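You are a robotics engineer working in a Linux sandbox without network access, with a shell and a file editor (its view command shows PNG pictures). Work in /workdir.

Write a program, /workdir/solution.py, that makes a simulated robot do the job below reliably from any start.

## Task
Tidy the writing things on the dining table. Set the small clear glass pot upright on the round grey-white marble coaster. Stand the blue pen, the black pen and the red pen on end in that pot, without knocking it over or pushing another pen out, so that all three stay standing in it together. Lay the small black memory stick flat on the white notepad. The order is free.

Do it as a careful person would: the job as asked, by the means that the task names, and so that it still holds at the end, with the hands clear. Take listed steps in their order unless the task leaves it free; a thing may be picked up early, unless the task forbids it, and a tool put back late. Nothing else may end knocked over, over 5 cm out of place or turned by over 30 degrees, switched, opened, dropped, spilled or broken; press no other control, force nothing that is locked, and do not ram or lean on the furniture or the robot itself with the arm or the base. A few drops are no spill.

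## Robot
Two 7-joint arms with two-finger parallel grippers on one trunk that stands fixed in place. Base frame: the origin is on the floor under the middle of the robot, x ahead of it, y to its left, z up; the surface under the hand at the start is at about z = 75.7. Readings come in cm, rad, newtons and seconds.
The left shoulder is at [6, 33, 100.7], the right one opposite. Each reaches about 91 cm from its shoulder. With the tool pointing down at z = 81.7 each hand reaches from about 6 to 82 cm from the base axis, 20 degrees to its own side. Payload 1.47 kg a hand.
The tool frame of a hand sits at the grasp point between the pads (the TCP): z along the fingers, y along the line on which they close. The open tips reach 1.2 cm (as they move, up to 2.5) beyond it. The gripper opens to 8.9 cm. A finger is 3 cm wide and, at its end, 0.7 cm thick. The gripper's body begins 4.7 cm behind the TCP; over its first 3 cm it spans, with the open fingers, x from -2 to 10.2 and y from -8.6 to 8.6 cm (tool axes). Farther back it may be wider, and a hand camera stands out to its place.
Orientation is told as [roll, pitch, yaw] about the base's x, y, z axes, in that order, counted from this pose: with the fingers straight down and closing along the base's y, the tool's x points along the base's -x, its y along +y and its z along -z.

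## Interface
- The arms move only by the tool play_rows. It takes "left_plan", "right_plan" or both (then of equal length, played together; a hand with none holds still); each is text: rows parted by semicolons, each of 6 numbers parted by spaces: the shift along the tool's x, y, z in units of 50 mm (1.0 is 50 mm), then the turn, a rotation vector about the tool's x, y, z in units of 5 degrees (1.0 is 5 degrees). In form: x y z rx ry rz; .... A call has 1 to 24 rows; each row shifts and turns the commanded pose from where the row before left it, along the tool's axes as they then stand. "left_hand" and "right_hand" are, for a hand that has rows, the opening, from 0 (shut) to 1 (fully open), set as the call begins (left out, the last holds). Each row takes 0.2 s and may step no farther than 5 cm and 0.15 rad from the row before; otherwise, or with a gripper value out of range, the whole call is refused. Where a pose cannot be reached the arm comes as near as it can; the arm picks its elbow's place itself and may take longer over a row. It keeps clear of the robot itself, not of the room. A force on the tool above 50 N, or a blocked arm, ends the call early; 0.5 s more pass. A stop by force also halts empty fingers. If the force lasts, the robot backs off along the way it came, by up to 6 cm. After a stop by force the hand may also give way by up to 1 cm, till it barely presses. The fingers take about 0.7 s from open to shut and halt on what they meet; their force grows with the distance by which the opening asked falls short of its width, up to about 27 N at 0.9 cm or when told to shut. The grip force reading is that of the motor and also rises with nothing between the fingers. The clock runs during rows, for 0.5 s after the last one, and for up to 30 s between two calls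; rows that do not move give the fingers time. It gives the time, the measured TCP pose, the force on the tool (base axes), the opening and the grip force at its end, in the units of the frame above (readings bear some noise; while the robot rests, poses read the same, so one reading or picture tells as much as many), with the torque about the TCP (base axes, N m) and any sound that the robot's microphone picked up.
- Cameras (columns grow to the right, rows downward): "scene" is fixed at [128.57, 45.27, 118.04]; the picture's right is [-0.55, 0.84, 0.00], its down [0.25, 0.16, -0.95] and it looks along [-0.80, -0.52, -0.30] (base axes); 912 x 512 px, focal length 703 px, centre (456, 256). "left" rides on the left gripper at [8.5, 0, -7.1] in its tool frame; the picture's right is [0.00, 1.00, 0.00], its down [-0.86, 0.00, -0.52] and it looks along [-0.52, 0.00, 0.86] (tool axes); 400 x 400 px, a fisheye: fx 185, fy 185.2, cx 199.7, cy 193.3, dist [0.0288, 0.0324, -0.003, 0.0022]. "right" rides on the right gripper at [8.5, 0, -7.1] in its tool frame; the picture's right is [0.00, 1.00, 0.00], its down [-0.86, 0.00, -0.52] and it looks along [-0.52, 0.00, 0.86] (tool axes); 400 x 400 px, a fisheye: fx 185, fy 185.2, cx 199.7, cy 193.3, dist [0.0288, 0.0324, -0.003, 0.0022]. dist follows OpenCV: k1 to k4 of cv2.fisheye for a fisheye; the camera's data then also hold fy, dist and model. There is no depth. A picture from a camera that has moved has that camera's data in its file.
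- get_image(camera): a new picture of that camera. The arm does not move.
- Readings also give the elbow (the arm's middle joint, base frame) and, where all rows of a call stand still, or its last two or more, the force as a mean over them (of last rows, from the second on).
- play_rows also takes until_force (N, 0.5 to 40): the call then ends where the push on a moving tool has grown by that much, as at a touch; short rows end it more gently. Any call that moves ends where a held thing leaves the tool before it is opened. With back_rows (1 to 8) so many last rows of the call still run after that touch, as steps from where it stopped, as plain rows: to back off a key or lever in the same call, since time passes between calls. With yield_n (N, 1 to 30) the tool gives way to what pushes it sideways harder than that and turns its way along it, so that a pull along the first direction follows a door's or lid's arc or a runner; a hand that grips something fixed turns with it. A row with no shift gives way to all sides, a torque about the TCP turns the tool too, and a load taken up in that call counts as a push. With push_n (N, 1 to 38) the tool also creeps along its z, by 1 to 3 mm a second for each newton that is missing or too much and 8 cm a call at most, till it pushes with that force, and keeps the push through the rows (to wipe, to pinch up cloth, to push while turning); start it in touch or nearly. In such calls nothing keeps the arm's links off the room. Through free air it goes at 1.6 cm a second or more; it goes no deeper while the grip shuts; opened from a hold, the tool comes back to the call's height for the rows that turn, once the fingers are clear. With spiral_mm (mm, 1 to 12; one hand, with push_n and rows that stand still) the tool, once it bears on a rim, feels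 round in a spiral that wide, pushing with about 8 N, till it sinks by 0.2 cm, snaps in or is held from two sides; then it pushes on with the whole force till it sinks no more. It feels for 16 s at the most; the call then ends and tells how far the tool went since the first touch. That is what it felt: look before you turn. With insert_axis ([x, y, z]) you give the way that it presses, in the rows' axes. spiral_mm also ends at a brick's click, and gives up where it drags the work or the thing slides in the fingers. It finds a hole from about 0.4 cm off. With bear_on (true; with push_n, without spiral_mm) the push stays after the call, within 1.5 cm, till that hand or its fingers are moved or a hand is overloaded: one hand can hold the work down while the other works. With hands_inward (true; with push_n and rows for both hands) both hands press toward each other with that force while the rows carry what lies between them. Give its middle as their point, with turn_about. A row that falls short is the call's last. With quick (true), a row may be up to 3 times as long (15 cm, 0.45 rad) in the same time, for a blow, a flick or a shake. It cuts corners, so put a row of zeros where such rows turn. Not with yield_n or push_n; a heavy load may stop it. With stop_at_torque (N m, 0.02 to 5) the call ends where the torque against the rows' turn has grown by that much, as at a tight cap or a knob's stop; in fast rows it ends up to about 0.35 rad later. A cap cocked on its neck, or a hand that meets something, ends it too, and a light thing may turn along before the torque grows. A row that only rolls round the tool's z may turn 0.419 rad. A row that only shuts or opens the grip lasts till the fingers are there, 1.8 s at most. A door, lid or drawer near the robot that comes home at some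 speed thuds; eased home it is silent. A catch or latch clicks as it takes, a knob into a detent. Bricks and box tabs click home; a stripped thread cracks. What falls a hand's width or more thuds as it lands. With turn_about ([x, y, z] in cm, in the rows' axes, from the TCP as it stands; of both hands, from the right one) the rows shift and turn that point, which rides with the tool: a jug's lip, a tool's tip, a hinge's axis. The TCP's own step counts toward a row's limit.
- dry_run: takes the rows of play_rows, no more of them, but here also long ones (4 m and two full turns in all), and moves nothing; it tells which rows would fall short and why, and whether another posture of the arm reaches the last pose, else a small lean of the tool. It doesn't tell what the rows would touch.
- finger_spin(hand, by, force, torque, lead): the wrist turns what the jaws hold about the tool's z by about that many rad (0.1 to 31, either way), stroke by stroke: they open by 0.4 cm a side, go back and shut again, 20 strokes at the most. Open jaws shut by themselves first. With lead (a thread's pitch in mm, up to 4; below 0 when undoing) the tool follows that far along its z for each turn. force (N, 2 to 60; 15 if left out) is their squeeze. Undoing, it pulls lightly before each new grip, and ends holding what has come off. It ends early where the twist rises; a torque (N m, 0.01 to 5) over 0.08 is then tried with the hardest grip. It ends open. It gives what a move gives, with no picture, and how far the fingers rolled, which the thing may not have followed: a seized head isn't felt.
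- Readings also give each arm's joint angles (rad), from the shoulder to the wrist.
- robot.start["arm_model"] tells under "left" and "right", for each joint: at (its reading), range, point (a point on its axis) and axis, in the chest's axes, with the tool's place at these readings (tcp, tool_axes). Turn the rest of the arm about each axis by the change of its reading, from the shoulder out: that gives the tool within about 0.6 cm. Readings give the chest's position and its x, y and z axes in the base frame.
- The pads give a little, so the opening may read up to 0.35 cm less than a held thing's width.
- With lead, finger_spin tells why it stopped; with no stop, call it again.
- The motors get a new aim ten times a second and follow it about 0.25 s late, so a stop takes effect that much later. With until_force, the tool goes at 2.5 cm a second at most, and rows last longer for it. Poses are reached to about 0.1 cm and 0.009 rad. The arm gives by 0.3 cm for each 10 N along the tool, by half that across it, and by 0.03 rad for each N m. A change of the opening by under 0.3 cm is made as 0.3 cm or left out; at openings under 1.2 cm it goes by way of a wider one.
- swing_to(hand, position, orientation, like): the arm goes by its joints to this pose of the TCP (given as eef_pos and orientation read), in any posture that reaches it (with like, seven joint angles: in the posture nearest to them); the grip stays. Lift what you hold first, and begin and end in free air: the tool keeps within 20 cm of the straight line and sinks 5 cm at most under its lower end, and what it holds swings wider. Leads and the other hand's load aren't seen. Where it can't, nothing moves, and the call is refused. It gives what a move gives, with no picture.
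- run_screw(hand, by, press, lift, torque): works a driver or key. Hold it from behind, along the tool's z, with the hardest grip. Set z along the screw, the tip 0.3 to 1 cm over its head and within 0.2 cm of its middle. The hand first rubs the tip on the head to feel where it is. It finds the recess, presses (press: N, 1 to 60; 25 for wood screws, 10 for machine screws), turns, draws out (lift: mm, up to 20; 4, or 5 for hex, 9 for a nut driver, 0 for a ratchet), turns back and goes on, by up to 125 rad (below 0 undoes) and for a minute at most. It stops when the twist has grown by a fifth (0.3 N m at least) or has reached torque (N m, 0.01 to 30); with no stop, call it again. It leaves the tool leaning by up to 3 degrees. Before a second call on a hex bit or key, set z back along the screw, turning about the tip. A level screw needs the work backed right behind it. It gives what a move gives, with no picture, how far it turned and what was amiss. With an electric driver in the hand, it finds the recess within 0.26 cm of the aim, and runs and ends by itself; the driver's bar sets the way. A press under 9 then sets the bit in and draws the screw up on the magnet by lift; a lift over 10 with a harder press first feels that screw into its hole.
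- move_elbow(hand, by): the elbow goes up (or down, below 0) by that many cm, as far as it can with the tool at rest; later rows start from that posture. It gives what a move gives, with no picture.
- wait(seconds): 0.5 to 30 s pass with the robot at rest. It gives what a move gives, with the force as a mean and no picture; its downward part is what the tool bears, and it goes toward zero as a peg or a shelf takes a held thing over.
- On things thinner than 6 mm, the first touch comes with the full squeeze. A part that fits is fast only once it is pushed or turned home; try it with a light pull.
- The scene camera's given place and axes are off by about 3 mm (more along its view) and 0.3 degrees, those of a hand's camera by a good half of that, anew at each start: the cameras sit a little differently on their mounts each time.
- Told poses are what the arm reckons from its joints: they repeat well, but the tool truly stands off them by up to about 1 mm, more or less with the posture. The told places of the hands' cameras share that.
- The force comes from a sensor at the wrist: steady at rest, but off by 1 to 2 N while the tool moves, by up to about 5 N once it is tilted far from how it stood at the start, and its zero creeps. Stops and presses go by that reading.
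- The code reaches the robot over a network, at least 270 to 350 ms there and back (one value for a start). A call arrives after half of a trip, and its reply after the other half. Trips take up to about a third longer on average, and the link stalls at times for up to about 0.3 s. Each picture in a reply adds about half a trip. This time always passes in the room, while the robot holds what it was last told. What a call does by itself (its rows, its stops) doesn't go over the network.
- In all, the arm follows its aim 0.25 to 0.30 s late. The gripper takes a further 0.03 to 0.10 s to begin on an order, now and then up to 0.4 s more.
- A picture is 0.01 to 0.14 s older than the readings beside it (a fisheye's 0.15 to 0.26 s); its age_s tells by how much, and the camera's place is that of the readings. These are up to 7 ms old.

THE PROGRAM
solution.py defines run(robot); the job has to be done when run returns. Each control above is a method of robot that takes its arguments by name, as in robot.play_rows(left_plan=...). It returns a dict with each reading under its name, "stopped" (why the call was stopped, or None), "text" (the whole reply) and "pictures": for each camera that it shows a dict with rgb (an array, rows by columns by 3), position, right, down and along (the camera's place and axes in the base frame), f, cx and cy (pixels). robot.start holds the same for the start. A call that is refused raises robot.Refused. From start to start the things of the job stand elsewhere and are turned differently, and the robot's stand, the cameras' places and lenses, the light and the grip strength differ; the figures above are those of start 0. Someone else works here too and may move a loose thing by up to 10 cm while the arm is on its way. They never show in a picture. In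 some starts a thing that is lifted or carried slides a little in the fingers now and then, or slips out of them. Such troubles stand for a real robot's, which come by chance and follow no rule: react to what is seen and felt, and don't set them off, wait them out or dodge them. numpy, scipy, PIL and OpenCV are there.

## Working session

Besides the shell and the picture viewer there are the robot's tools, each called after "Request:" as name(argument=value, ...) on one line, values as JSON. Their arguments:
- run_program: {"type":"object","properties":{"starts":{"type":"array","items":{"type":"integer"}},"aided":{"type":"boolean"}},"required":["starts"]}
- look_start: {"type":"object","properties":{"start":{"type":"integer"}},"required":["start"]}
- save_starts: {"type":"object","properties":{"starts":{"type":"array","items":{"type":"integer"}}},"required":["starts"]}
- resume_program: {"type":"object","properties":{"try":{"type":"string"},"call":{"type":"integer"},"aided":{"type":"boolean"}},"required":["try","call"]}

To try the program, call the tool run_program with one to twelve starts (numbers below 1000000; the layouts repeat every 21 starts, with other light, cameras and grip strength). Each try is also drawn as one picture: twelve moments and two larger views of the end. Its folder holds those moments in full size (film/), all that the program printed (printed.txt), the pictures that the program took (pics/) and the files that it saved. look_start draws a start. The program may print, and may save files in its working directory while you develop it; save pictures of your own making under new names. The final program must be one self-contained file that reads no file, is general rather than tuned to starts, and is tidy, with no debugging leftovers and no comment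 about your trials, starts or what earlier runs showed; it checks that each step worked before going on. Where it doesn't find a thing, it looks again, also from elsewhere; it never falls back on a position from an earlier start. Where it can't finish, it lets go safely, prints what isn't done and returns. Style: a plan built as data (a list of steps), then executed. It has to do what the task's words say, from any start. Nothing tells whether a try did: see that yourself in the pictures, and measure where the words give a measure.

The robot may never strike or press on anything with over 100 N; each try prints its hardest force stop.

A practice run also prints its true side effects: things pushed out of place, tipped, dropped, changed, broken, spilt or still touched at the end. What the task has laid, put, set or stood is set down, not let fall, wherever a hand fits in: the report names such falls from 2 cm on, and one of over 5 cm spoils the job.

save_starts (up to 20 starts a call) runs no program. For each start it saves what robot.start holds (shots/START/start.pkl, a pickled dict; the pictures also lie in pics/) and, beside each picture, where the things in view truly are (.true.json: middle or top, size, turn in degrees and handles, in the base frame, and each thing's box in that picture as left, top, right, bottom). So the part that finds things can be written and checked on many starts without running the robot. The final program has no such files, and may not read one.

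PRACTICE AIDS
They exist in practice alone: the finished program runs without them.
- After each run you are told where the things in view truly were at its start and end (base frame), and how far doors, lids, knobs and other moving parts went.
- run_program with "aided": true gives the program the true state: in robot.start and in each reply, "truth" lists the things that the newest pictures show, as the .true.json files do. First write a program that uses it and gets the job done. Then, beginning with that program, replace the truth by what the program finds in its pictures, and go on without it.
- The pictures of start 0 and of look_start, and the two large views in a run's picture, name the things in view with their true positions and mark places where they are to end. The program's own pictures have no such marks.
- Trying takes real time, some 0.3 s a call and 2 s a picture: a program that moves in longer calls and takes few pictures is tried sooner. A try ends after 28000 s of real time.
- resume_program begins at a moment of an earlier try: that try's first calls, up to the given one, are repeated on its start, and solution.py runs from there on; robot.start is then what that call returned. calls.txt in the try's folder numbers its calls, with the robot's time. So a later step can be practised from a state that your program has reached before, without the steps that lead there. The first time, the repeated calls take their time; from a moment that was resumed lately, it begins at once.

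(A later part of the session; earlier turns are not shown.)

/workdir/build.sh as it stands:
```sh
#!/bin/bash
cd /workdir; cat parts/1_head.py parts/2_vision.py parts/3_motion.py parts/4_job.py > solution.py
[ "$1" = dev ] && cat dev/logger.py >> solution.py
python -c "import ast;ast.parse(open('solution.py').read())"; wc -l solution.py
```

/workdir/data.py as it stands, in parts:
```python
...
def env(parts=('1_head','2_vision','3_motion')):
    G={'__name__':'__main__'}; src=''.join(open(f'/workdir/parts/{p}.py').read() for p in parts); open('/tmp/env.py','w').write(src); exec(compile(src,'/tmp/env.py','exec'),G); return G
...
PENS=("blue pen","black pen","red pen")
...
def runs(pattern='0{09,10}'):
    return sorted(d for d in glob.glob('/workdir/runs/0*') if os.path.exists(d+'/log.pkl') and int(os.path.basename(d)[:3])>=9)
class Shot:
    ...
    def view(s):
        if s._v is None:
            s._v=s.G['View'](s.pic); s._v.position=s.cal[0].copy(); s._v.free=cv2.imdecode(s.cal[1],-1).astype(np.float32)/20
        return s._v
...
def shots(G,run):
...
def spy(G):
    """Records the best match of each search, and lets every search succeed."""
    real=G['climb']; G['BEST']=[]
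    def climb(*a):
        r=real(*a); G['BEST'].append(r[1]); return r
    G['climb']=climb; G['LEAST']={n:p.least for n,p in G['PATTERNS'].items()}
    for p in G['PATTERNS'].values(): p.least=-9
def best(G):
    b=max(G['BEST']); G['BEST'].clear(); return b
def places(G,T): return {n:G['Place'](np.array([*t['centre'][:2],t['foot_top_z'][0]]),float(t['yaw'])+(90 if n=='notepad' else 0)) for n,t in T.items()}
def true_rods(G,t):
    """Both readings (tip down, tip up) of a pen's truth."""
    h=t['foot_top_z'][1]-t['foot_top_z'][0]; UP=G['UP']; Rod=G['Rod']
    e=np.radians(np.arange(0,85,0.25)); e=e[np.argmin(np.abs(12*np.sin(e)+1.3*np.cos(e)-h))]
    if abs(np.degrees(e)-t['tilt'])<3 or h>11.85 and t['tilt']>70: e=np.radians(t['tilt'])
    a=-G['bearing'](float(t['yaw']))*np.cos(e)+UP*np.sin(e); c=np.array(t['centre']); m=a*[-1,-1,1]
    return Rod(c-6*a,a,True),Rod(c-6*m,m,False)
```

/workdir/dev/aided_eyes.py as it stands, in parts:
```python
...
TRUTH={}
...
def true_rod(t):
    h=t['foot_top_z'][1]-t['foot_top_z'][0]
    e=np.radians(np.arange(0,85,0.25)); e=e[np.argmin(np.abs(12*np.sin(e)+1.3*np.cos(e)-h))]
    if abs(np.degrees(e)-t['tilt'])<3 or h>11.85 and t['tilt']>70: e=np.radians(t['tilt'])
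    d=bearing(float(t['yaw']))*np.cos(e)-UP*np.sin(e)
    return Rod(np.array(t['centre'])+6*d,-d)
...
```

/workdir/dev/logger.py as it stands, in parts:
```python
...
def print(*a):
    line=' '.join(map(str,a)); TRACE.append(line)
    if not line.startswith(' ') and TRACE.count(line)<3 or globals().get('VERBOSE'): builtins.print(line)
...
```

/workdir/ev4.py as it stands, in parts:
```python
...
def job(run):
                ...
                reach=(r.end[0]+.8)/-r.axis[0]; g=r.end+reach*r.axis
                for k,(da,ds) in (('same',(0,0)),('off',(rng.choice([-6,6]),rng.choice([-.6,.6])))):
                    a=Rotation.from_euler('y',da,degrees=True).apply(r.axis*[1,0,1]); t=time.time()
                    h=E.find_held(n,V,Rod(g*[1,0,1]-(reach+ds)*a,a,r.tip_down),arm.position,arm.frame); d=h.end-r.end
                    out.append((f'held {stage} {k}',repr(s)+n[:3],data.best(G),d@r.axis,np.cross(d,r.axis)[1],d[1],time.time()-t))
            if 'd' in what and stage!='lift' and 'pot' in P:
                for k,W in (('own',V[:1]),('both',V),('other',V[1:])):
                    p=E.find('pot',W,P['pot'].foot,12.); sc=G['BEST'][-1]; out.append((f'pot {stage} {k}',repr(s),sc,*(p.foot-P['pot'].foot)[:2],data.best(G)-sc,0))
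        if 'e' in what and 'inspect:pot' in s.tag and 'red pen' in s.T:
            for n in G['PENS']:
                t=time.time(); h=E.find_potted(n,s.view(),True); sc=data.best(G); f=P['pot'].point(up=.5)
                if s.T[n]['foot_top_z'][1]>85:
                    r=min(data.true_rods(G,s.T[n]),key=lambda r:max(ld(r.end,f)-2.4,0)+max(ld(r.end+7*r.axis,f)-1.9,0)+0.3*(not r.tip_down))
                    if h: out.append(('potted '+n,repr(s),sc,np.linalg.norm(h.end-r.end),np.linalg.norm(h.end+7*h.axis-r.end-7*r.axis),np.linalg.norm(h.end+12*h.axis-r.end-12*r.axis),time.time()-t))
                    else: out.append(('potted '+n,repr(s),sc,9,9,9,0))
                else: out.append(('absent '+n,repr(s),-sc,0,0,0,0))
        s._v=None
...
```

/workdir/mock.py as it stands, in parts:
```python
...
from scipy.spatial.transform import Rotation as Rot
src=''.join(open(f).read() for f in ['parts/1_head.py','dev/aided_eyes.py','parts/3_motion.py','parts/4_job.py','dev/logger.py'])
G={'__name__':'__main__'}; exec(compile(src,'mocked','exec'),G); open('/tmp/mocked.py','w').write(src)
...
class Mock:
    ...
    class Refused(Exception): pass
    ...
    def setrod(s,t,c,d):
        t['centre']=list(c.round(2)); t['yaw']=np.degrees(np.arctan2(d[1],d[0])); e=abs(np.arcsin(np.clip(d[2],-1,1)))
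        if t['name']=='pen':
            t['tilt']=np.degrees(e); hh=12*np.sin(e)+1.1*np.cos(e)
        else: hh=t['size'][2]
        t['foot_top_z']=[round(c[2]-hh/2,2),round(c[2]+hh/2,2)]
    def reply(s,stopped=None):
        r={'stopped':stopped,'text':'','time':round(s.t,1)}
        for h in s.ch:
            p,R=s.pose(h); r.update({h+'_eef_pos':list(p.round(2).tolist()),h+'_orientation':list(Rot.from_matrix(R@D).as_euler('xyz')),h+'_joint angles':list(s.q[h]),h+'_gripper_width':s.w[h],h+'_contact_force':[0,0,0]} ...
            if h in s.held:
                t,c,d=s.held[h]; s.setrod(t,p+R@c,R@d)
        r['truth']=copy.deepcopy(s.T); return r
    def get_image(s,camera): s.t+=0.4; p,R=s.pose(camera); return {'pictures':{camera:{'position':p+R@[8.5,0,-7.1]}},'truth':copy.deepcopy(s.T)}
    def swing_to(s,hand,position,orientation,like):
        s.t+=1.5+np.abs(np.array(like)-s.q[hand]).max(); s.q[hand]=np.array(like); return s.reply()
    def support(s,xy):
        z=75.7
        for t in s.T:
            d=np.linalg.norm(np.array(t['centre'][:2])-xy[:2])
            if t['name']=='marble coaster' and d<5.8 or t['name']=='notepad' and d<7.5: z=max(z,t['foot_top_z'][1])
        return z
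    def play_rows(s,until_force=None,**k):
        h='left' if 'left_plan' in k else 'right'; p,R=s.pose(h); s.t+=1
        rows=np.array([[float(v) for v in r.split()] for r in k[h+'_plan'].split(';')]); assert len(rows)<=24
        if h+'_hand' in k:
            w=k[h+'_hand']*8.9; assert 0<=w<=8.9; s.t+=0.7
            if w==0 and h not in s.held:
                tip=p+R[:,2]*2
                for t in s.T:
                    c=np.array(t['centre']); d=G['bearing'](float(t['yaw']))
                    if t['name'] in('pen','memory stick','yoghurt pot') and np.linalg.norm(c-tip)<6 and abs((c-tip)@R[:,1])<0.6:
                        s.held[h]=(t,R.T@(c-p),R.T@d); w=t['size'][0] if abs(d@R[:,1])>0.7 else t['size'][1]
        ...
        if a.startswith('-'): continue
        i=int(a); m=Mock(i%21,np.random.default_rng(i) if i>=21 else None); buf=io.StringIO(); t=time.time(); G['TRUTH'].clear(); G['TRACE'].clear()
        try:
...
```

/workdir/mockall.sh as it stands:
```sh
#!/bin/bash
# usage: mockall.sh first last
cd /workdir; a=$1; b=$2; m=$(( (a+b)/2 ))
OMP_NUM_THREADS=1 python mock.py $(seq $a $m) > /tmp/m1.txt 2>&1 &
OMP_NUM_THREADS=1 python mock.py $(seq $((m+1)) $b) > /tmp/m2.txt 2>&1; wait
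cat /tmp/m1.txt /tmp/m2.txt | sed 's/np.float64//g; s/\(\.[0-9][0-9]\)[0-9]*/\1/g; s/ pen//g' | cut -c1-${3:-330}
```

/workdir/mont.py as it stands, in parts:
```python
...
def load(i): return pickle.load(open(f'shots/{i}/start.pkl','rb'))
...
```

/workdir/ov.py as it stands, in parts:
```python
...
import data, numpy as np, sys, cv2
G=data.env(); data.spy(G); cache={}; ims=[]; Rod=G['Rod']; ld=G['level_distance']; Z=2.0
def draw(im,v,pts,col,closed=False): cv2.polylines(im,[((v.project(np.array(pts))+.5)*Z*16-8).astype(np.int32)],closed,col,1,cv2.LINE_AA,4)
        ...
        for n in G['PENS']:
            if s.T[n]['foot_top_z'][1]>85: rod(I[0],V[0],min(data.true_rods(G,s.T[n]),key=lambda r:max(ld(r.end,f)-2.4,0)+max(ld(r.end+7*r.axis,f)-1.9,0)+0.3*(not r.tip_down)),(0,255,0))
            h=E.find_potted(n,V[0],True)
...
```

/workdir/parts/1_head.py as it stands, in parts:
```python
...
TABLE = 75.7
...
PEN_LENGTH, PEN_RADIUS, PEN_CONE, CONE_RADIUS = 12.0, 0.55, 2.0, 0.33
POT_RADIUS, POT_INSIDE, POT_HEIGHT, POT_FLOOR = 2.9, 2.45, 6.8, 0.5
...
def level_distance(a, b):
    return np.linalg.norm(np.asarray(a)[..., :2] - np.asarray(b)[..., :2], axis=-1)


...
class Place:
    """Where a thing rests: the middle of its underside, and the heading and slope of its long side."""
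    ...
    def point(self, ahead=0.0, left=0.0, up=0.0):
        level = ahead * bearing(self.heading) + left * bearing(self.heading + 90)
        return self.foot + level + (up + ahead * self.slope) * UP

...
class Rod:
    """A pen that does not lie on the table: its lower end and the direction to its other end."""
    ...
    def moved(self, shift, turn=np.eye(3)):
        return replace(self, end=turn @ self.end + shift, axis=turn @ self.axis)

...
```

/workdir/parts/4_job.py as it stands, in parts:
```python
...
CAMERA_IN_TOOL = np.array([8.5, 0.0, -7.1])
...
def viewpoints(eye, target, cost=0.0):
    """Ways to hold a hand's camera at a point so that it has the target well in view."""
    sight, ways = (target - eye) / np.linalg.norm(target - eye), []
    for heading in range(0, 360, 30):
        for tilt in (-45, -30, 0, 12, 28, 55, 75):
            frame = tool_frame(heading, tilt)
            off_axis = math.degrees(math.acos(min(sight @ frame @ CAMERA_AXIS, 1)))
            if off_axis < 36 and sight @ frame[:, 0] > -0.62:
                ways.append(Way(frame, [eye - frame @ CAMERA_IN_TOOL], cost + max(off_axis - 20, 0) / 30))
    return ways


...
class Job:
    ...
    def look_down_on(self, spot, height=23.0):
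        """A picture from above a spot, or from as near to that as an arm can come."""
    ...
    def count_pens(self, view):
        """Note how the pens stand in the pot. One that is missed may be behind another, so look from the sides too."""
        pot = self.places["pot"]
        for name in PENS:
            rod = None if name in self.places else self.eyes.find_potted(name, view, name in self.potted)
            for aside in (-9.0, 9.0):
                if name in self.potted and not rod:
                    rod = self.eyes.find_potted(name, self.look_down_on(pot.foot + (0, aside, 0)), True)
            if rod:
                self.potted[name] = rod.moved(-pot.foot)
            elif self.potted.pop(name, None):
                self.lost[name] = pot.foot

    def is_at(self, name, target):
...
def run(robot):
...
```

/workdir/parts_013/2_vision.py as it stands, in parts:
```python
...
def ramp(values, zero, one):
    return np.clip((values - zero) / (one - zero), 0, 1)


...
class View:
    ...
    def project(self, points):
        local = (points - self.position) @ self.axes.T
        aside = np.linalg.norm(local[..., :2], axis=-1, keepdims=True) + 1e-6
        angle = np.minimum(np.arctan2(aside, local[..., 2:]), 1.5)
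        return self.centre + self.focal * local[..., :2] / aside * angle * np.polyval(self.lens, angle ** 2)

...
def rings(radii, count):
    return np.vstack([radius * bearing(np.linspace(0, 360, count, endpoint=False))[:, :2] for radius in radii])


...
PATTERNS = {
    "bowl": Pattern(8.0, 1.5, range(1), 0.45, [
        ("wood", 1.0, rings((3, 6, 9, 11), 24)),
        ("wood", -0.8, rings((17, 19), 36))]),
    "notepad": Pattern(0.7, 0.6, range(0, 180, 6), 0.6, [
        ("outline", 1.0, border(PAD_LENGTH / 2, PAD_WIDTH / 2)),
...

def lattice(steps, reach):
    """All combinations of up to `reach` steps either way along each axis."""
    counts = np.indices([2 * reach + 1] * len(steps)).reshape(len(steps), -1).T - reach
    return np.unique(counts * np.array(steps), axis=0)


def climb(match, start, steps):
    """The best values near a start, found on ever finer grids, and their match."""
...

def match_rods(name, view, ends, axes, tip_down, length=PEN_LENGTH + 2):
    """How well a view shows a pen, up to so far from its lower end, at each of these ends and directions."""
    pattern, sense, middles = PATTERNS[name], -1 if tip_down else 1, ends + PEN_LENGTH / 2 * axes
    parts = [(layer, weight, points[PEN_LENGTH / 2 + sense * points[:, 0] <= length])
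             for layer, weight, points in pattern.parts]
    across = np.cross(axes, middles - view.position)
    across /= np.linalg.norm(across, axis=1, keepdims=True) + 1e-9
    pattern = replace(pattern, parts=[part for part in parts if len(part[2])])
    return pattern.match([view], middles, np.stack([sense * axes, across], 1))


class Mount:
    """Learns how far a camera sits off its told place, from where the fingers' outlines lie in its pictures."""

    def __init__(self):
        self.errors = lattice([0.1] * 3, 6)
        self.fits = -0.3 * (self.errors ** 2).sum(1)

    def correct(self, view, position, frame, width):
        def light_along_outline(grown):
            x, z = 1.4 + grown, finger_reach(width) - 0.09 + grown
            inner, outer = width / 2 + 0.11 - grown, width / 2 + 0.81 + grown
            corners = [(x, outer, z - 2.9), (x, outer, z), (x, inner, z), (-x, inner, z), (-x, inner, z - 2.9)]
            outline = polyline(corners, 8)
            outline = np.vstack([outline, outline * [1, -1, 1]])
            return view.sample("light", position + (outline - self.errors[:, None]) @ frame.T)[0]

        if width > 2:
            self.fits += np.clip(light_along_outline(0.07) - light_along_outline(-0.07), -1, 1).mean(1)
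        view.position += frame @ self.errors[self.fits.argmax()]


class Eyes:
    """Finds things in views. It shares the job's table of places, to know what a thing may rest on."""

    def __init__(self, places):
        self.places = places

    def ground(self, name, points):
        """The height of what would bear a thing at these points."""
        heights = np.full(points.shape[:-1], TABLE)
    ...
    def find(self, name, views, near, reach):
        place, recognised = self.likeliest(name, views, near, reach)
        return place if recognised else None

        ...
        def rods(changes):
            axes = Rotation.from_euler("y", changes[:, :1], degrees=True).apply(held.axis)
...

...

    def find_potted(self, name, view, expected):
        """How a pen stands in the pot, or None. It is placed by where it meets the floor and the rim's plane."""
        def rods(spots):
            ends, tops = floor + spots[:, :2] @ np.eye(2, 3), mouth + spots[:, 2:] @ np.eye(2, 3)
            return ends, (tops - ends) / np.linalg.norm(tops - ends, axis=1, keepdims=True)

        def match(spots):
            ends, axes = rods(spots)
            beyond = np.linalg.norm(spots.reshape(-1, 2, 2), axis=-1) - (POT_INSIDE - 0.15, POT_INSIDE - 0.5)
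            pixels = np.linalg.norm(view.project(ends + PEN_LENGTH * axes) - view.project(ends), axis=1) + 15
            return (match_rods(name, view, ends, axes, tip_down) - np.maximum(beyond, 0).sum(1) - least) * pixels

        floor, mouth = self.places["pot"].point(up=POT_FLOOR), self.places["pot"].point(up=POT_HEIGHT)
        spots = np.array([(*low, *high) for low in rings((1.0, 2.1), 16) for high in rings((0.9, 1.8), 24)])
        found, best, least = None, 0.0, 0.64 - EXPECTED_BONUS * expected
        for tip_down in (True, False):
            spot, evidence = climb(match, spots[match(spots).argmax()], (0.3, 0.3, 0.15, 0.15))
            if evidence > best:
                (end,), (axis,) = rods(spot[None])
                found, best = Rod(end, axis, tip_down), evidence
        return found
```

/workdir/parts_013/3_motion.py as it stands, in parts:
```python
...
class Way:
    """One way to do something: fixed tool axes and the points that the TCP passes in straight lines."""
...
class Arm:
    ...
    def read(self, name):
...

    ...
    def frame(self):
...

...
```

```bash
cd /workdir && df -h /workdir | tail -1 && cat > ev7.py <<'EOF'
"""Collect potted-pen pictures with truth into one small file."""
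import data, numpy as np, pickle, cv2, os
from multiprocessing import Pool
cv2.setNumThreads(1); G=data.env(); ld=G['level_distance']
def job(run):
    S=data.shots(G,run); out=[]
    for s in S:
        if 'inspect:pot' in s.tag and 'red pen' in s.T and 'pot' in s.T:
            P=data.places(G,s.T); f=P['pot'].point(up=.5); rods={}
            for n in G['PENS']:
                if s.T[n]['foot_top_z'][1]>85:
                    r=min(data.true_rods(G,s.T[n]),key=lambda r:max(ld(r.end,f)-2.4,0)+max(ld(r.end+7*r.axis,f)-1.9,0)+0.3*(not r.tip_down)); rods[n]=(r.end,r.axis,r.tip_down)
            E=G['Eyes']({k:P[k] for k in('coaster','notepad','pot') if k in P}); p=E.find('pot',[s.view()],P['pot'].foot,6.)
            if p: out.append(dict(id=s.run.replace('_start','s')+f':{s.i}',pic={**s.pic,'rgb':cv2.imencode('.png',s.pic['rgb'])[1]},cal=s.cal,pot=P['pot'].foot,seen=p.foot,rods=rods))
    return out
old=pickle.load(open('potted.pkl','rb')) if os.path.exists('potted.pkl') else []; have={o['id'].split(':')[0] for o in old}
R=old+sum(Pool(2).map(job,[r for r in data.runs() if os.path.basename(r).replace('_start','s') not in have],1),[]); pickle.dump(R,open('potted.pkl','wb')); print(len(R))
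EOF
time OMP_NUM_THREADS=1 python ev7.py; OMP_NUM_THREADS=1 python ov.py potted 014s65:37 014s65:45
```

```text
/dev/vda        252G  3.8G   78G   5% /
293
real	1m16.663s
user	2m15.310s
sys	0m2.248s
```

View /workdir/v/l.jpg

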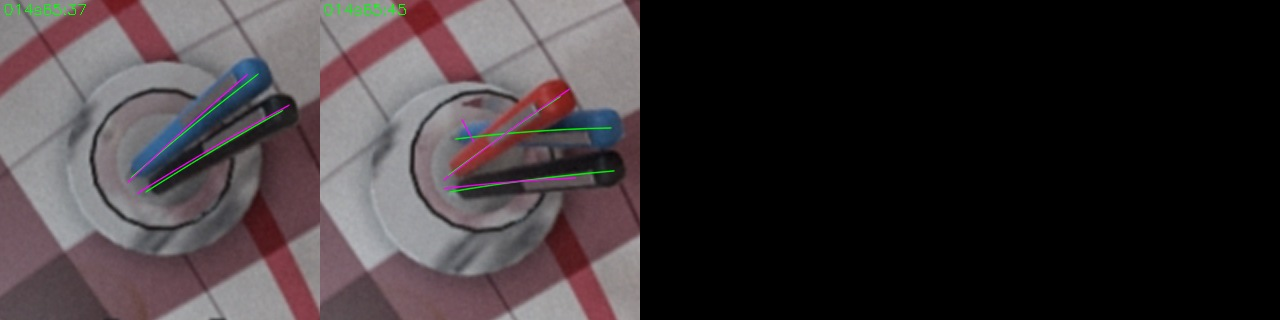

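```bash
cd /workdir && cat > ev8.py <<'EOF'
import data, numpy as np, pickle, cv2, sys, time
from multiprocessing import Pool
cv2.setNumThreads(1); G=data.env(); data.spy(G); D=pickle.load(open('potted.pkl','rb')); Rod=G['Rod']
def view(d):
    v=G['View']({**d['pic'],'rgb':cv2.imdecode(d['pic']['rgb'],-1)}); v.position=d['cal'][0].copy(); v.free=cv2.imdecode(d['cal'][1],-1).astype(np.float32)/20; return v
def job(d):
    v=view(d); E=G['Eyes']({'pot':G['Place'](d['seen'])}); out=[]
    for n in G['PENS']:
        r=Rod(*d['rods'][n]) if n in d['rods'] else None; t=time.time()
        h=E.find_potted(n,v,bool(r) if 'old' in sys.argv else r); sc=data.best(G)
        out.append((d['id'],n,bool(r),bool(h),sc,*([np.linalg.norm(np.cross(h.end+a*h.axis-r.end,r.axis)) for a in (1,7,12)] if r and h else (9,9,9)),time.time()-t))
    return out
if __name__=='__main__':
    R=sum(Pool(2).map(job,D[::int(sys.argv[1])]),[])
    for n in G['PENS']:
        X=[r for r in R if r[1]==n and r[2]]; A=np.array([r[4:] for r in X]); N=[r for r in R if r[1]==n and not r[2]]
        print(n,len(X),'missed',sum(not r[3] for r in X),'score',np.percentile(A[:,0],[0,2,10,50]).round(2),*[np.percentile(A[:,i],[50,90,98,100]).round(2) for i in (1,2,3)],'t',A[:,4].mean().round(2),'| absent',len(N),'false',sum(r[3] for r in N),np.percentile([r[4] for r in N],[50,90,100]).round(2))
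        print('    worst',[(r[0],round(float(r[6]),1)) for r in sorted(X,key=lambda r:-r[6]-r[5])[:6]],'low',[r[0] for r in sorted(X,key=lambda r:r[4])[:3]],'high',[r[0] for r in sorted(N,key=lambda r:-r[4])[:2]])
EOF
OMP_NUM_THREADS=1 python ev8.py 1 old
python - <<'EOF'
p='/workdir/parts/2_vision.py'; s=open(p).read()
a=s.index('    def find_potted(')
s=s[:a]+'''    def find_potted(self, name, view, expected):
        """How a pen stands in the pot, or None: the rod whose barrel covers most of that pen's colour.

        A rod is placed by where it meets the floor and the rim's plane; it is likely to lean on the rim.
        """
        def rods(spots):
            ends, tops = floor + spots[:, :2] @ np.eye(2, 3), mouth + spots[:, 2:] @ np.eye(2, 3)
            return ends, (tops - ends) / np.linalg.norm(tops - ends, axis=1, keepdims=True)

        def match(spots):
            ends, axes = rods(spots)
            starts = ends + (PEN_CONE * tip_down + 0.35) * axes - view.position
            covered = ramp(ray_gaps(rays, starts, axes, PEN_LENGTH - PEN_CONE - 0.7), 0.72, 0.48)
            beyond = np.linalg.norm(spots.reshape(-1, 2, 2), axis=-1) - (POT_INSIDE - 0.15, POT_INSIDE - 0.6)
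            return covered @ votes - 8 * np.maximum(beyond, 0).sum(1) + 0.3 * np.minimum(beyond, 0).sum(1)

        floor, mouth = self.places["pot"].point(up=POT_FLOOR), self.places["pot"].point(up=POT_HEIGHT)
        sight = mouth - view.position
        near = (sight @ sight - (view.rays @ sight) ** 2 < 10.0 ** 2) & (view.free > np.linalg.norm(sight))
        near[::2] = near[:, ::2] = False
        own = view.layers[name.split()[0]]
        any_pen = np.max([view.layers[pen.split()[0]] for pen in PENS], 0)
        pixel_area = 4 * (sight @ sight) / view.focal.prod()
        rays, votes = view.rays[near], (0.7 * own - 0.3 * (1 - any_pen) - 0.1 * (any_pen - own))[near] * pixel_area
        tip_down = expected.tip_down if expected else True
        spots = np.array([(*low, *high) for low in rings((1.0, 2.1), 12) for high in rings((1.0, 1.8), 24)])
        spot, area = climb(match, spots[match(spots).argmax()], (0.3, 0.3, 0.15, 0.15))
        (end,), (axis,) = rods(spot[None])
        return Rod(end, axis, tip_down) if area > (0.5 if expected else 1.5) else None
'''
s=s.replace('''class Mount:''','''def ray_gaps(rays, starts, axes, length):
    """For each stretch (a start, seen from the camera, and a direction), how closely each ray passes it."""
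    to_start, to_axis, offset = starts @ rays.T, axes @ rays.T, (starts * axes).sum(1, keepdims=True)
    along = np.clip((to_start * to_axis - offset) / (1.000001 - to_axis ** 2), 0, length)
    squares = (starts ** 2).sum(1, keepdims=True) + along * (2 * offset + along) - (to_start + along * to_axis) ** 2
    return np.sqrt(np.maximum(squares, 0))


class Mount:''')
open(p,'w').write(s)
EOF
OMP_NUM_THREADS=1 python ev8.py 1
```

```text
blue pen 143 missed 0 score [ 1.28 13.4  29.76 41.65] [0.24 0.6  0.92 2.79] [0.16 0.42 0.94 2.09] [0.33 1.05 2.64 4.23] t 0.5 | absent 150 false 0 [-4.24 -3.27 -2.43]
    worst [('009s5:51', 0.6), ('014s65:45', 2.1), ('014s65:37', 1.8), ('013s60:50', 1.3), ('010s29:66', 0.3), ('011s43:49', 0.6)] low ['009s7:56', '013s60:50', '014s65:45'] high ['014s70:35', '014s67:31']
black pen 178 missed 1 score [-2.1   3.98 16.47 32.42] [0.24 0.55 2.25 9.  ] [0.2  0.85 1.85 9.  ] [0.36 1.3  3.49 9.  ] t 0.5 | absent 115 false 0 [-5.67 -3.71 -3.04]
    worst [('013s60:49', 9.0), ('009s13:52', 1.8), ('009s6:42', 1.5), ('013s50:52', 1.1), ('010s17:52', 0.0), ('012s54:45', 2.0)] low ['013s60:49', '009s5:51', '013s54:45'] high ['009s18:43', '014s67:31']
red pen 128 missed 8 score [-2.87 -1.71 12.39 46.19] [0.23 0.74 9.   9.  ] [0.2  1.01 9.   9.  ] [0.41 1.78 9.   9.  ] t 0.49 | absent 165 false 0 [-4.38 -3.53 -2.45]
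    worst [('012s55:49', 9.0), ('012s55:52', 9.0), ('012s55:53', 9.0), ('012s55:56', 9.0), ('012s55:57', 9.0), ('012s55:59', 9.0)] low ['012s55:57', '012s55:53', '012s55:56'] high ['014s70:35', '013s44:55']
Still running in the background as job /tmp/bash_jobs.1000/469654c24c5d (pid 3691).
```

```bash
tail -6 /tmp/bash_jobs.1000/469654c24c5d/stdout
```

```text
blue pen 143 missed 1 score [0.26 1.03 1.44 3.25] [0.17 0.75 1.05 9.  ] [0.13 0.23 0.35 9.  ] [0.17 0.87 1.19 9.  ] t 1.21 | absent 150 false 0 [-0.62 -0.51 -0.15]
    worst [('013s60:50', 9.0), ('012s44:45', 0.3), ('010s29:66', 0.3), ('012s50:57', 0.2), ('012s50:51', 0.2), ('010s32:52', 0.2)] low ['013s60:50', '014s65:45', '010s29:66'] high ['009s5:31', '014s70:35']
black pen 178 missed 0 score [0.59 1.53 2.27 3.3 ] [0.18 0.38 0.48 1.75] [0.13 0.22 0.28 0.84] [0.17 0.41 0.63 2.99] t 1.18 | absent 115 false 0 [-0.21  0.1   0.8 ]
    worst [('010s17:52', 0.8), ('013s59:52', 0.1), ('009s10:56', 0.1), ('014s55:50', 0.5), ('013s50:52', 0.4), ('012s55:52', 0.2)] low ['010s17:52', '013s59:52', '009s5:51'] high ['011s41:41', '010s16:44']
red pen 128 missed 3 score [0.15 0.56 1.44 2.57] [0.16 0.49 4.84 9.  ] [0.11 0.31 4.46 9.  ] [0.17 0.94 4.9  9.  ] t 1.2 | absent 165 false 0 [-0.56 -0.4  -0.1 ]
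    worst [('011s43:41', 9.0), ('011s43:49', 9.0), ('013s60:50', 9.0), ('013s55:59', 0.3), ('012s47:48', 0.2), ('012s46:39', 0.2)] low ['013s60:50', '011s43:49', '011s43:41'] high ['012s54:43', '009s7:36']
```

```bash
cd /workdir && cat > ov2.py <<'EOF'
import sys, numpy as np, cv2, ev8
G=ev8.G; Rod=G['Rod']; Z=2.; ims=[]
def rod(im,v,r,col): cv2.polylines(im,[((v.project(r.end+np.linspace(0,12,13)[:,None]*r.axis)+.5)*Z*16-8).astype(np.int32)],False,col,1,cv2.LINE_AA,4)
for a in sys.argv[1:]:
    d=[d for d in ev8.D if d['id']==a][0]; v=ev8.view(d); E=G['Eyes']({'pot':G['Place'](d['seen'])})
    im=cv2.resize(cv2.imdecode(d['pic']['rgb'],-1),None,fx=Z,fy=Z,interpolation=cv2.INTER_CUBIC); lay=cv2.resize((np.dstack([v.layers[k] for k in('red','black','blue')])*255).astype(np.uint8),None,fx=Z,fy=Z)
    for n,r in d['rods'].items():
        rod(im,v,Rod(*r),(0,255,0)); h=E.find_potted(n,v,Rod(*r))
        if h: rod(im,v,h,(255,0,255))
    c=np.clip((v.project(d['pot']+[1.5,0,7])*Z).astype(int),130,670)
    for i in (im,lay): i=i[c[1]-130:c[1]+130,c[0]-130:c[0]+130].copy(); cv2.putText(i,a,(3,14),0,0.5,(255,255,0),1); ims.append(i)
while len(ims)%6: ims.append(ims[0]*0)
cv2.imwrite('v/l.jpg',np.vstack([np.hstack(ims[i:i+6]) for i in range(0,len(ims),6)])[:,:,::-1],[1,93])
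EOF
OMP_NUM_THREADS=1 python ov2.py 011s43:41 011s43:49 013s60:50 010s17:52 011s41:41 013s55:59
```

```text
(no output)
```

View /workdir/v/l.jpg

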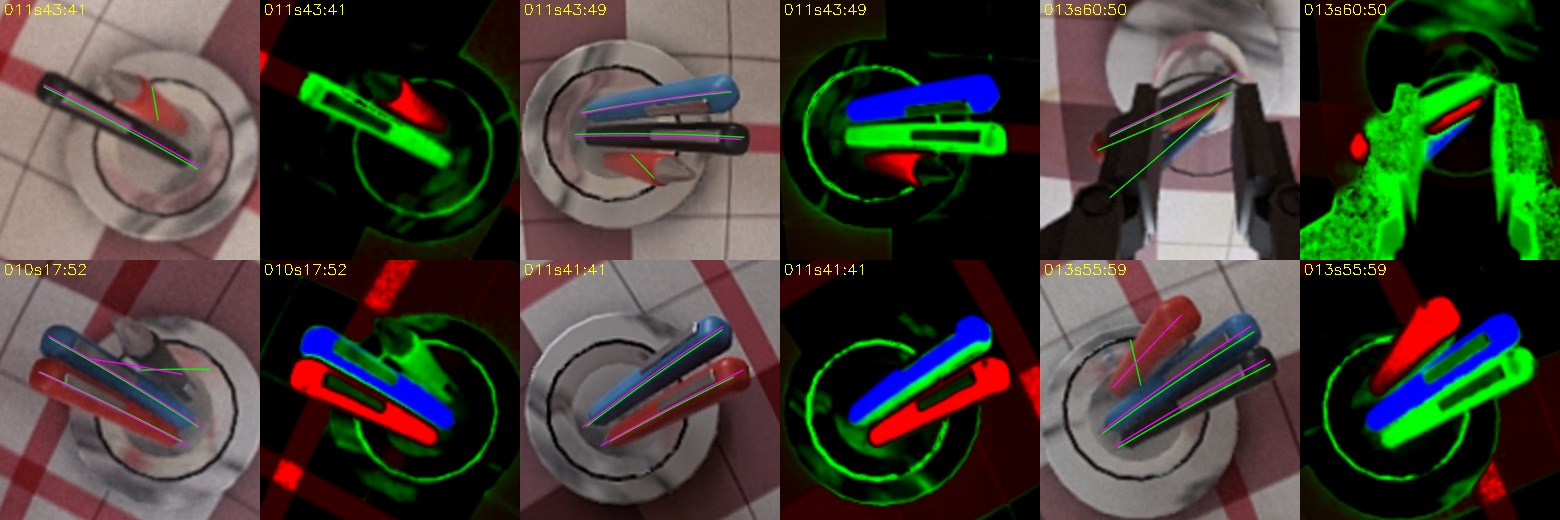

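```bash
cd /workdir && python - <<'EOF'
p='/workdir/parts/2_vision.py'; s=open(p).read()
a=s.index('        floor, mouth = self.places["pot"].point(up=POT_FLOOR), self.places["pot"].point(up=POT_HEIGHT)\n        sight')
s=s[:a]+'''        floor, mouth = self.places["pot"].point(up=POT_FLOOR), self.places["pot"].point(up=POT_HEIGHT)
        sight = mouth - view.position
        near = (sight @ sight - (view.rays @ sight) ** 2 < 9.5 ** 2) & (view.free > np.linalg.norm(sight))
        near[::2] = near[:, ::2] = False  # one pixel in four will do
        own = view.layers[name.split()[0]][near]
        any_pen = np.max([view.layers[pen.split()[0]][near] for pen in PENS], 0)
        rays, votes = view.rays[near], (0.8 * own + 0.2 * any_pen - 0.3) * 4 * (sight @ sight) / view.focal.prod()
        spots = np.array([(*low, *high) for low in rings((1.0, 2.1), 12) for high in rings((1.0, 1.8), 24)])
        found, best = None, 0.3 if expected else 1.1
        for tip_down in [expected.tip_down] if expected else [True, False]:
            spot, area = climb(match, spots[match(spots).argmax()], (0.3, 0.3, 0.15, 0.15))
            if area > best:
                (end,), (axis,) = rods(spot[None])
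                found, best = Rod(end, axis, tip_down), area
        return found
'''
s=s.replace('''    to_start, to_axis, offset = starts @ rays.T''','''    rays, starts, axes = (array.astype(np.float32) for array in (rays, starts, axes))
    to_start, to_axis, offset = starts @ rays.T''').replace('1.000001 - to_axis','1.0001 - to_axis')
s=s.replace('def match_rods(name, view, ends, axes, tip_down, length=PEN_LENGTH + 2):','def match_rods(name, view, ends, axes, tip_down, length):')
open(p,'w').write(s)
p='/workdir/parts/4_job.py'; s=open(p).read()
s=s.replace('''            rod = None if name in self.places else self.eyes.find_potted(name, view, name in self.potted)
            for aside in (-9.0, 9.0):
                if name in self.potted and not rod:
                    rod = self.eyes.find_potted(name, self.look_down_on(pot.foot + (0, aside, 0)), True)
            if rod:
                self.potted[name] = rod.moved(-pot.foot)
            elif self.potted.pop(name, None):
                self.lost[name] = pot.foot
''','''            expected = self.potted.get(name)
            rod = None if name in self.places else self.eyes.find_potted(name, view, expected)
            for aside in (-9.0, 9.0):
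                if expected and not rod:
                    rod = self.eyes.find_potted(name, self.look_down_on(pot.foot + (0, aside, 0)), expected)
            if rod:
                self.potted[name] = rod.moved(-pot.foot)
            elif expected:
                del self.potted[name]
                self.lost[name] = pot.foot
''')
s=s.replace('''            if off_axis < 36 and sight @ frame[:, 0] > -0.62:
                ways.append(Way(frame, [eye - frame @ CAMERA_IN_TOOL], cost + max(off_axis - 20, 0) / 30))
''','''            by_fingers = max(-0.3 - sight @ frame[:, 0], 0)
            if off_axis < 36 and by_fingers < 0.3:
                position = eye - frame @ CAMERA_IN_TOOL
                ways.append(Way(frame, [position], cost + max(off_axis - 20, 0) / 30 + 3 * by_fingers))
''')
open(p,'w').write(s)
EOF
OMP_NUM_THREADS=1 python ev8.py 1
```

```text
blue pen 143 missed 1 score [0.26 1.03 1.44 3.25] [0.17 0.75 1.05 9.  ] [0.13 0.23 0.35 9.  ] [0.17 0.87 1.19 9.  ] t 0.55 | absent 150 false 0 [-0.42 -0.33 -0.15]
    worst [('013s60:50', 9.0), ('012s44:45', 0.3), ('010s29:66', 0.3), ('012s50:57', 0.2), ('012s50:51', 0.2), ('010s32:52', 0.2)] low ['013s60:50', '014s65:45', '010s29:66'] high ['009s5:31', '014s63:32']
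black pen 178 missed 0 score [0.59 1.53 2.27 3.3 ] [0.18 0.38 0.48 1.75] [0.13 0.22 0.28 0.84] [0.17 0.41 0.63 2.99] t 0.53 | absent 115 false 0 [-0.18  0.1   0.8 ]
    worst [('010s17:52', 0.8), ('013s59:52', 0.1), ('009s10:56', 0.1), ('014s55:50', 0.5), ('013s50:52', 0.4), ('012s55:52', 0.2)] low ['010s17:52', '013s59:52', '009s5:51'] high ['011s41:41', '010s16:44']
red pen 128 missed 1 score [0.15 0.56 1.44 2.57] [0.16 0.49 1.18 9.  ] [0.11 0.28 0.58 9.  ] [0.18 0.69 1.05 9.  ] t 0.53 | absent 165 false 0 [-0.38 -0.28 -0.1 ]
    worst [('013s60:50', 9.0), ('013s55:59', 0.3), ('012s47:48', 0.2), ('012s46:39', 0.2), ('012s46:43', 0.1), ('011s43:49', 0.2)] low ['013s60:50', '011s43:49', '011s43:41'] high ['012s54:43', '009s7:36']
```

```bash
cd /workdir && python - <<'EOF'
p='dev/aided_eyes.py'; s=open(p).read()
a=s.index('class Eyes:')
v=open('parts/2_vision.py').read()
s=s[:a]+v[v.index('def lattice'):v.index('def match_rods')]+'''
TABLE_MIDDLE=np.array([56.0, 8.0, TABLE]); PATTERNS=('bowl','notepad','coaster','pot','stick')+PENS
import random
FUZZ=[0.]
def unlucky(k=1): return random.random()<FUZZ[0]*k
class Eyes:
    def __init__(self, places): self.places=places
    def likeliest(self, name, views, near, reach):
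        if name=='bowl':
            t=TRUTH['stick']; p=Place(np.array([*t['centre'][:2],TABLE]),t['yaw']+90.)
            return Place(p.point(-9.3,54.7)),True
        t=TRUTH[name]
        p=Place(np.array([*t['centre'][:2],t['foot_top_z'][0]]),float(t['yaw'])+(90 if name=='notepad' else 0) if name not in('pot','coaster') else 0.)
        return p,not(name in PENS and t['foot_top_z'][1]>80 or unlucky(3) or level_distance(p.foot,near)>reach)
    def find(self, name, views, near, reach):
        p,ok=self.likeliest(name,views,near,reach); return p if ok else None
    def find_carried(self, view, foot):
        t=TRUTH['pot']; return np.array([*t['centre'][:2],t['foot_top_z'][0]])
    def find_held(self, name, views, held, position, frame): return held
    def find_potted(self, name, view, expected):
        r=true_rod(TRUTH[name]); f=self.places['pot'].point(up=POT_FLOOR)
        c=r.end+6*r.axis; a=r.axis*[-1,-1,1]; m=Rod(c-6*a,a)
        if level_distance(m.end+7*m.axis,f)>2.3 or level_distance(m.end,f)>2.6: pass
        elif level_distance(r.end,f)>2.6 or r.axis[0]<0<m.axis[0]: r=m
        return r if level_distance(r.end,f)<3.5 and r.axis[2]>0.5 and not unlucky(3) else None
'''
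open(p,'w').write(s)
p='mock.py'; s=open(p).read()
s=s.replace('''    def swing_to(s,hand,position,orientation,like):
''','''    def slip(s,h):
        if h in s.held and G['unlucky'](0.7):
            t,c,d=s.held.pop(h); c=np.array(t['centre']); c[:2]+=np.random.uniform(-2,2,2); c[2]=s.support(c)+(0.55 if t['name']=='pen' else t['size'][2]/2)
            s.setrod(t,c,G['bearing'](np.random.uniform(0,360))); s.w[h]=0.; return True
    def swing_to(s,hand,position,orientation,like):
        if G['unlucky'](): raise s.Refused('no')
        if s.slip(hand) or G['unlucky'](0.5): return s.reply('stop')
''')
s=s.replace('''        rows=np.array(''','''        if G['unlucky'](0.2): raise s.Refused('no')
        if s.slip(h) or G['unlucky'](0.7): return s.reply('stop')
        rows=np.array(''')
s=s.replace("G['TRUTH'].clear();","G['TRUTH'].clear(); G['FUZZ'][0]=float(__import__('os').environ.get('FUZZ',0)); G['random'].seed(i); np.random.seed(i);")
open(p,'w').write(s)
EOF
./build.sh dev; FUZZ=0.05 timeout 560 ./mockall.sh 21 36 420
```

```text
1461 solution.py
== 21 robot time 332 cpu 21 ['the black slipped out of the fingers', 'could not get hold of the black', 'the robot refused play_rows: no', 'Not done: the black is not in the pot.']
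== 22 robot time 373 cpu 18 ['the left arm was stopped on its way', 'the blue slipped out of the fingers', 'the robot refused play_rows: no', 'All done.']
== 23 robot time 929 cpu 58 ['the notepad is no longer where it was', 'the robot refused play_rows: no', 'the pot is no longer where it was', 'the right arm was stopped on its way', 'could not get hold of the pot', 'the blue is nowhere to be seen', 'the black is nowhere to be seen', 'the left arm was stopped on its way', 'Not done: the blue is not in the pot.', 'Not done: the black is not in the pot.']
== 24 robot time 251 cpu 11 ['All done.']
== 25 robot time 363 cpu 22 ['the robot refused play_rows: no', 'the coaster is no longer where it was', 'the left arm was stopped on its way', 'All done.']
== 26 robot time 475 cpu 30 ['the notepad is no longer where it was', 'the stick slipped out of the fingers', 'the right arm was stopped on its way', 'the pot is no longer where it was', 'All done.']
== 27 robot time 400 cpu 22 ['the robot refused play_rows: no', 'the left arm was stopped on its way', 'the pot is no longer where it was', 'the right arm was stopped on its way', 'the blue slipped out of the fingers', 'All done.']
== 28 robot time 797 cpu 49 ['the left arm was stopped on its way', 'the right arm was stopped on its way', 'could not get hold of the pot', 'the black is nowhere to be seen', 'the blue is nowhere to be seen', 'Not done: the black is not in the pot.', 'Not done: the blue is not in the pot.']
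== 29 robot time 393 cpu 23 ['the pot slipped out of the fingers', 'the robot refused play_rows: no', 'the left arm was stopped on its way', 'the red slipped out of the fingers', 'could not get hold of the red', 'the right arm was stopped on its way', 'Not done: the red is not in the pot.']
== 30 robot time 641 cpu 41 ['the robot refused play_rows: no', 'could not get hold of the pot', 'the pot slipped out of the fingers', 'the right arm was stopped on its way', 'the black is nowhere to be seen', 'the left arm was stopped on its way', 'the pot is no longer where it was', 'the blue slipped out of the fingers', 'Not done: the black is not in the pot.', 'Not done: the blue is not in the pot.']
== 31 robot time 335 cpu 17 ['the notepad is no longer where it was', 'the right arm was stopped on its way', 'All done.']
== 32 robot time 444 cpu 23 ['the robot refused play_rows: no', 'the pot slipped out of the fingers', 'the black slipped out of the fingers', 'the left arm was stopped on its way', 'the blue slipped out of the fingers', 'All done.']
== 33 robot time 332 cpu 20 ['the left arm was stopped on its way', 'All done.']
== 34 robot time 329 cpu 19 ['the right arm was stopped on its way', 'the left arm was stopped on its way', 'All done.']
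== 35 robot time 464 cpu 26 ['the stick slipped out of the fingers', 'the robot refused play_rows: no', 'the pot is no longer where it was', 'the right arm was stopped on its way', 'All done.']
== 36 robot time 376 cpu 31 ['could not get hold of the pot', 'could not get hold of the red', 'Not done: the red is not in the pot.']
```

```bash
cd /workdir && for i in 21 29 36; do FUZZ=0.05 OMP_NUM_THREADS=1 python mock.py $i -v > /tmp/v$i.txt 2>&1; echo "=== $i"; grep "~ likeliest" /tmp/v$i.txt | sed -n 2,9p | cut -c1-90;  grep -m1 -B9 "could not get hold of the [br]" /tmp/v$i.txt | cut -c1-160; done; grep -m1 -B12 "could not get hold of the pot" /tmp/v36.txt | cut -c1-160
```

```text
=== 21
      ~ likeliest bowl ([74.78, 55.61, 75.7], 0.0, 0.0) [] 
      ~ likeliest notepad ([70.8, -32.3, 75.7], 270.0, 0.0) [] UNSURE
      ~ likeliest coaster ([67.8, 2.5, 75.7], 0.0, 0.0) [] 
      ~ likeliest pot ([39.1, 22.8, 75.7], 0.0, 0.0) [] 
      ~ likeliest stick ([81.2, 0.5, 75.7], -93.0, 0.0) [] 
      ~ likeliest blue pen ([50.9, -40.0, 75.7], -63.0, 0.0) [] 
      ~ likeliest black pen ([51.4, 3.6, 75.7], 30.0, 0.0) [] UNSURE
      ~ likeliest red pen ([45.9, -15.0, 75.7], 98.0, 0.0) [] 
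      ~ likeliest coaster ([67.8, 2.5, 75.7], 0.0, 0.0) [] 
      ~ likeliest pot ([67.8, 2.5, 76.9], 0.0, 0.0) [] 
      ~ find_potted black pen None [] 
  #83 t145.2 l swing<travel<begin<look_down_on<known:black [60.29, 5.92, 92.99] w0.0 F[0, 0, 0] dq 0.00 q [0.47, 0.34, -0.02, 1.77, 0.03, 0.82, -0.08]
  #84 pic30 left look<look_down_on<known:black<take:black<stand:black
      ~ likeliest black pen ([67.19, 1.66, 76.9], -100.5, 0.0) [] UNSURE
  #85 t147.9 l swing<travel<begin<look_down_on<known:black [38.58, 13.92, 92.99] w0.0 F[0, 0, 0] dq 0.00 q [0.48, -0.39, 0.0, 2.59, 0.16, 0.77, -0.67]
  #86 pic31 left look<look_down_on<known:black<take:black<stand:black
      ~ likeliest black pen ([67.19, 1.66, 76.9], -100.5, 0.0) [] 
could not get hold of the black pen
=== 29
      ~ likeliest bowl ([72.27, 54.57, 75.7], 0.0, 0.0) [] 
      ~ likeliest notepad ([73.9, -30.4, 75.7], 125.0, 0.0) [] 
      ~ likeliest coaster ([56.1, -3.0, 75.7], 0.0, 0.0) [] 
      ~ likeliest pot ([55.3, 31.7, 75.7], 0.0, 0.0) [] 
      ~ likeliest stick ([75.8, -0.8, 75.7], -96.0, 0.0) [] 
      ~ likeliest blue pen ([53.4, -35.1, 75.7], -174.0, 0.0) [] 
      ~ likeliest black pen ([41.5, 9.7, 75.7], 67.0, 0.0) [] 
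      ~ likeliest red pen ([29.3, -22.1, 75.7], -171.0, 0.0) [] 
      ~ find_potted blue pen None [] 
  #206 t346.8 l swing<travel<begin<look_down_on<count_pens [52.68, -6.08, 89.99] w0.0 F[0, 0, 0] dq 0.00 q [0.68, 0.39, -0.01, 1.78, 0.11, 0.77, -0.44]
  #207 pic72 left look<look_down_on<count_pens<inspect:pot
      ~ find_potted blue pen ([54.28, -4.15, 77.4], [0.5, -0.0, 0.87], True) [] 
      ~ find_potted black pen ([53.95, -3.0, 77.4], [0.5, 0.0, 0.87], True) [] 
      ~ find_potted red pen None [] 
  #208 t349.0 l swing<travel<begin<look_down_on<known:red [51.69, 4.42, 92.99] w0.0 F[0, 0, 0] dq 0.00 q [0.54, 0.14, -0.01, 2.03, 0.15, 0.79, -0.62]
  #209 pic73 left look<look_down_on<known:red<take:red<stand:red
      ~ likeliest red pen ([57.76, -1.69, 76.9], -164.8, 0.0) [] 
could not get hold of the red pen
=== 36
      ~ likeliest bowl ([66.11, 62.29, 75.7], 0.0, 0.0) [] 
      ~ likeliest notepad ([74.3, -16.9, 75.7], 176.0, 0.0) [] 
      ~ likeliest coaster ([61.2, 5.0, 75.7], 0.0, 0.0) [] 
      ~ likeliest pot ([37.6, 32.8, 75.7], 0.0, 0.0) [] 
      ~ likeliest stick ([73.5, 7.3, 75.7], -92.0, 0.0) [] 
      ~ likeliest blue pen ([45.8, -25.0, 75.7], 112.0, 0.0) [] 
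      ~ likeliest black pen ([46.3, 20.9, 75.7], -159.0, 0.0) [] 
      ~ likeliest red pen ([29.3, 14.1, 75.7], -86.0, 0.0) [] 
  #166 t266.4 r swing<travel<begin<look_down_on<known:red [61.2, -1.84, 92.99] w0.0 F[0, 0, 0] dq 0.00 q [0.44, 0.52, 0.02, 1.47, 0.2, 1.06, -1.21]
  #167 pic66 right look<look_down_on<known:red<take:red<stand:red
      ~ likeliest red pen ([62.29, 6.81, 76.9], -17.2, 0.0) [] UNSURE
  #168 t268.8 r swing<travel<begin<look_down_on<known:red [45.42, 2.08, 92.99] w0.0 F[0, 0, 0] dq 0.00 q [0.59, 0.21, 0.07, 1.91, 0.23, 1.01, -1.56]
  #169 pic67 right look<look_down_on<known:red<take:red<stand:red
      ~ likeliest red pen ([62.29, 6.81, 76.9], -17.2, 0.0) [] UNSURE
  #170 t271.5 r swing<travel<begin<look_down_on<known:red [66.58, -5.92, 92.99] w0.0 F[0, 0, 0] dq 0.00 q [0.4, 0.57, -0.02, 1.41, 0.17, 1.0, -0.75]
  #171 pic68 right look<look_down_on<known:red<take:red<stand:red
      ~ likeliest red pen ([62.29, 6.81, 76.9], -17.2, 0.0) [] 
could not get hold of the red pen
  #56 pic21 left look<look_down_on<known:pot<take:pot<put:pot
      ~ likeliest pot ([37.6, 32.8, 75.7], 0.0, 0.0) [] 
  #57 t90.9 l swing<travel<begin<take:pot<put:pot [37.6, 32.8, 91.4] w8.9 F[0, 0, 0] dq 0.00 q [0.03, -0.47, -0.02, 2.65, -0.01, 0.97, 2.11]
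  #58 pic22 left look<take:pot<put:pot
      ~ likeliest pot ([37.6, 32.8, 75.7], 0.0, 0.0) [] 
  #59 t94.6 l slide<feel<take:pot<put:pot [37.6, 32.8, 87.4] w8.9 F[0, 0, 0]
  #60 pic23 left look<take:pot<put:pot
      ~ likeliest pot ([37.6, 32.8, 75.7], 0.0, 0.0) [] 
  #61 t97.7 l slide<feel<take:pot<put:pot [37.6, 32.8, 84.9] w8.9 F[0, 0, 0]
  #62 pic24 left look<take:pot<put:pot
      ~ likeliest pot ([37.6, 32.8, 75.7], 0.0, 0.0) [] UNSURE
  #63 t99.7 l slide<rise<take:pot<put:pot [37.6, 32.8, 91.4] w8.9 F[0, 0, 0]
could not get hold of the pot
```

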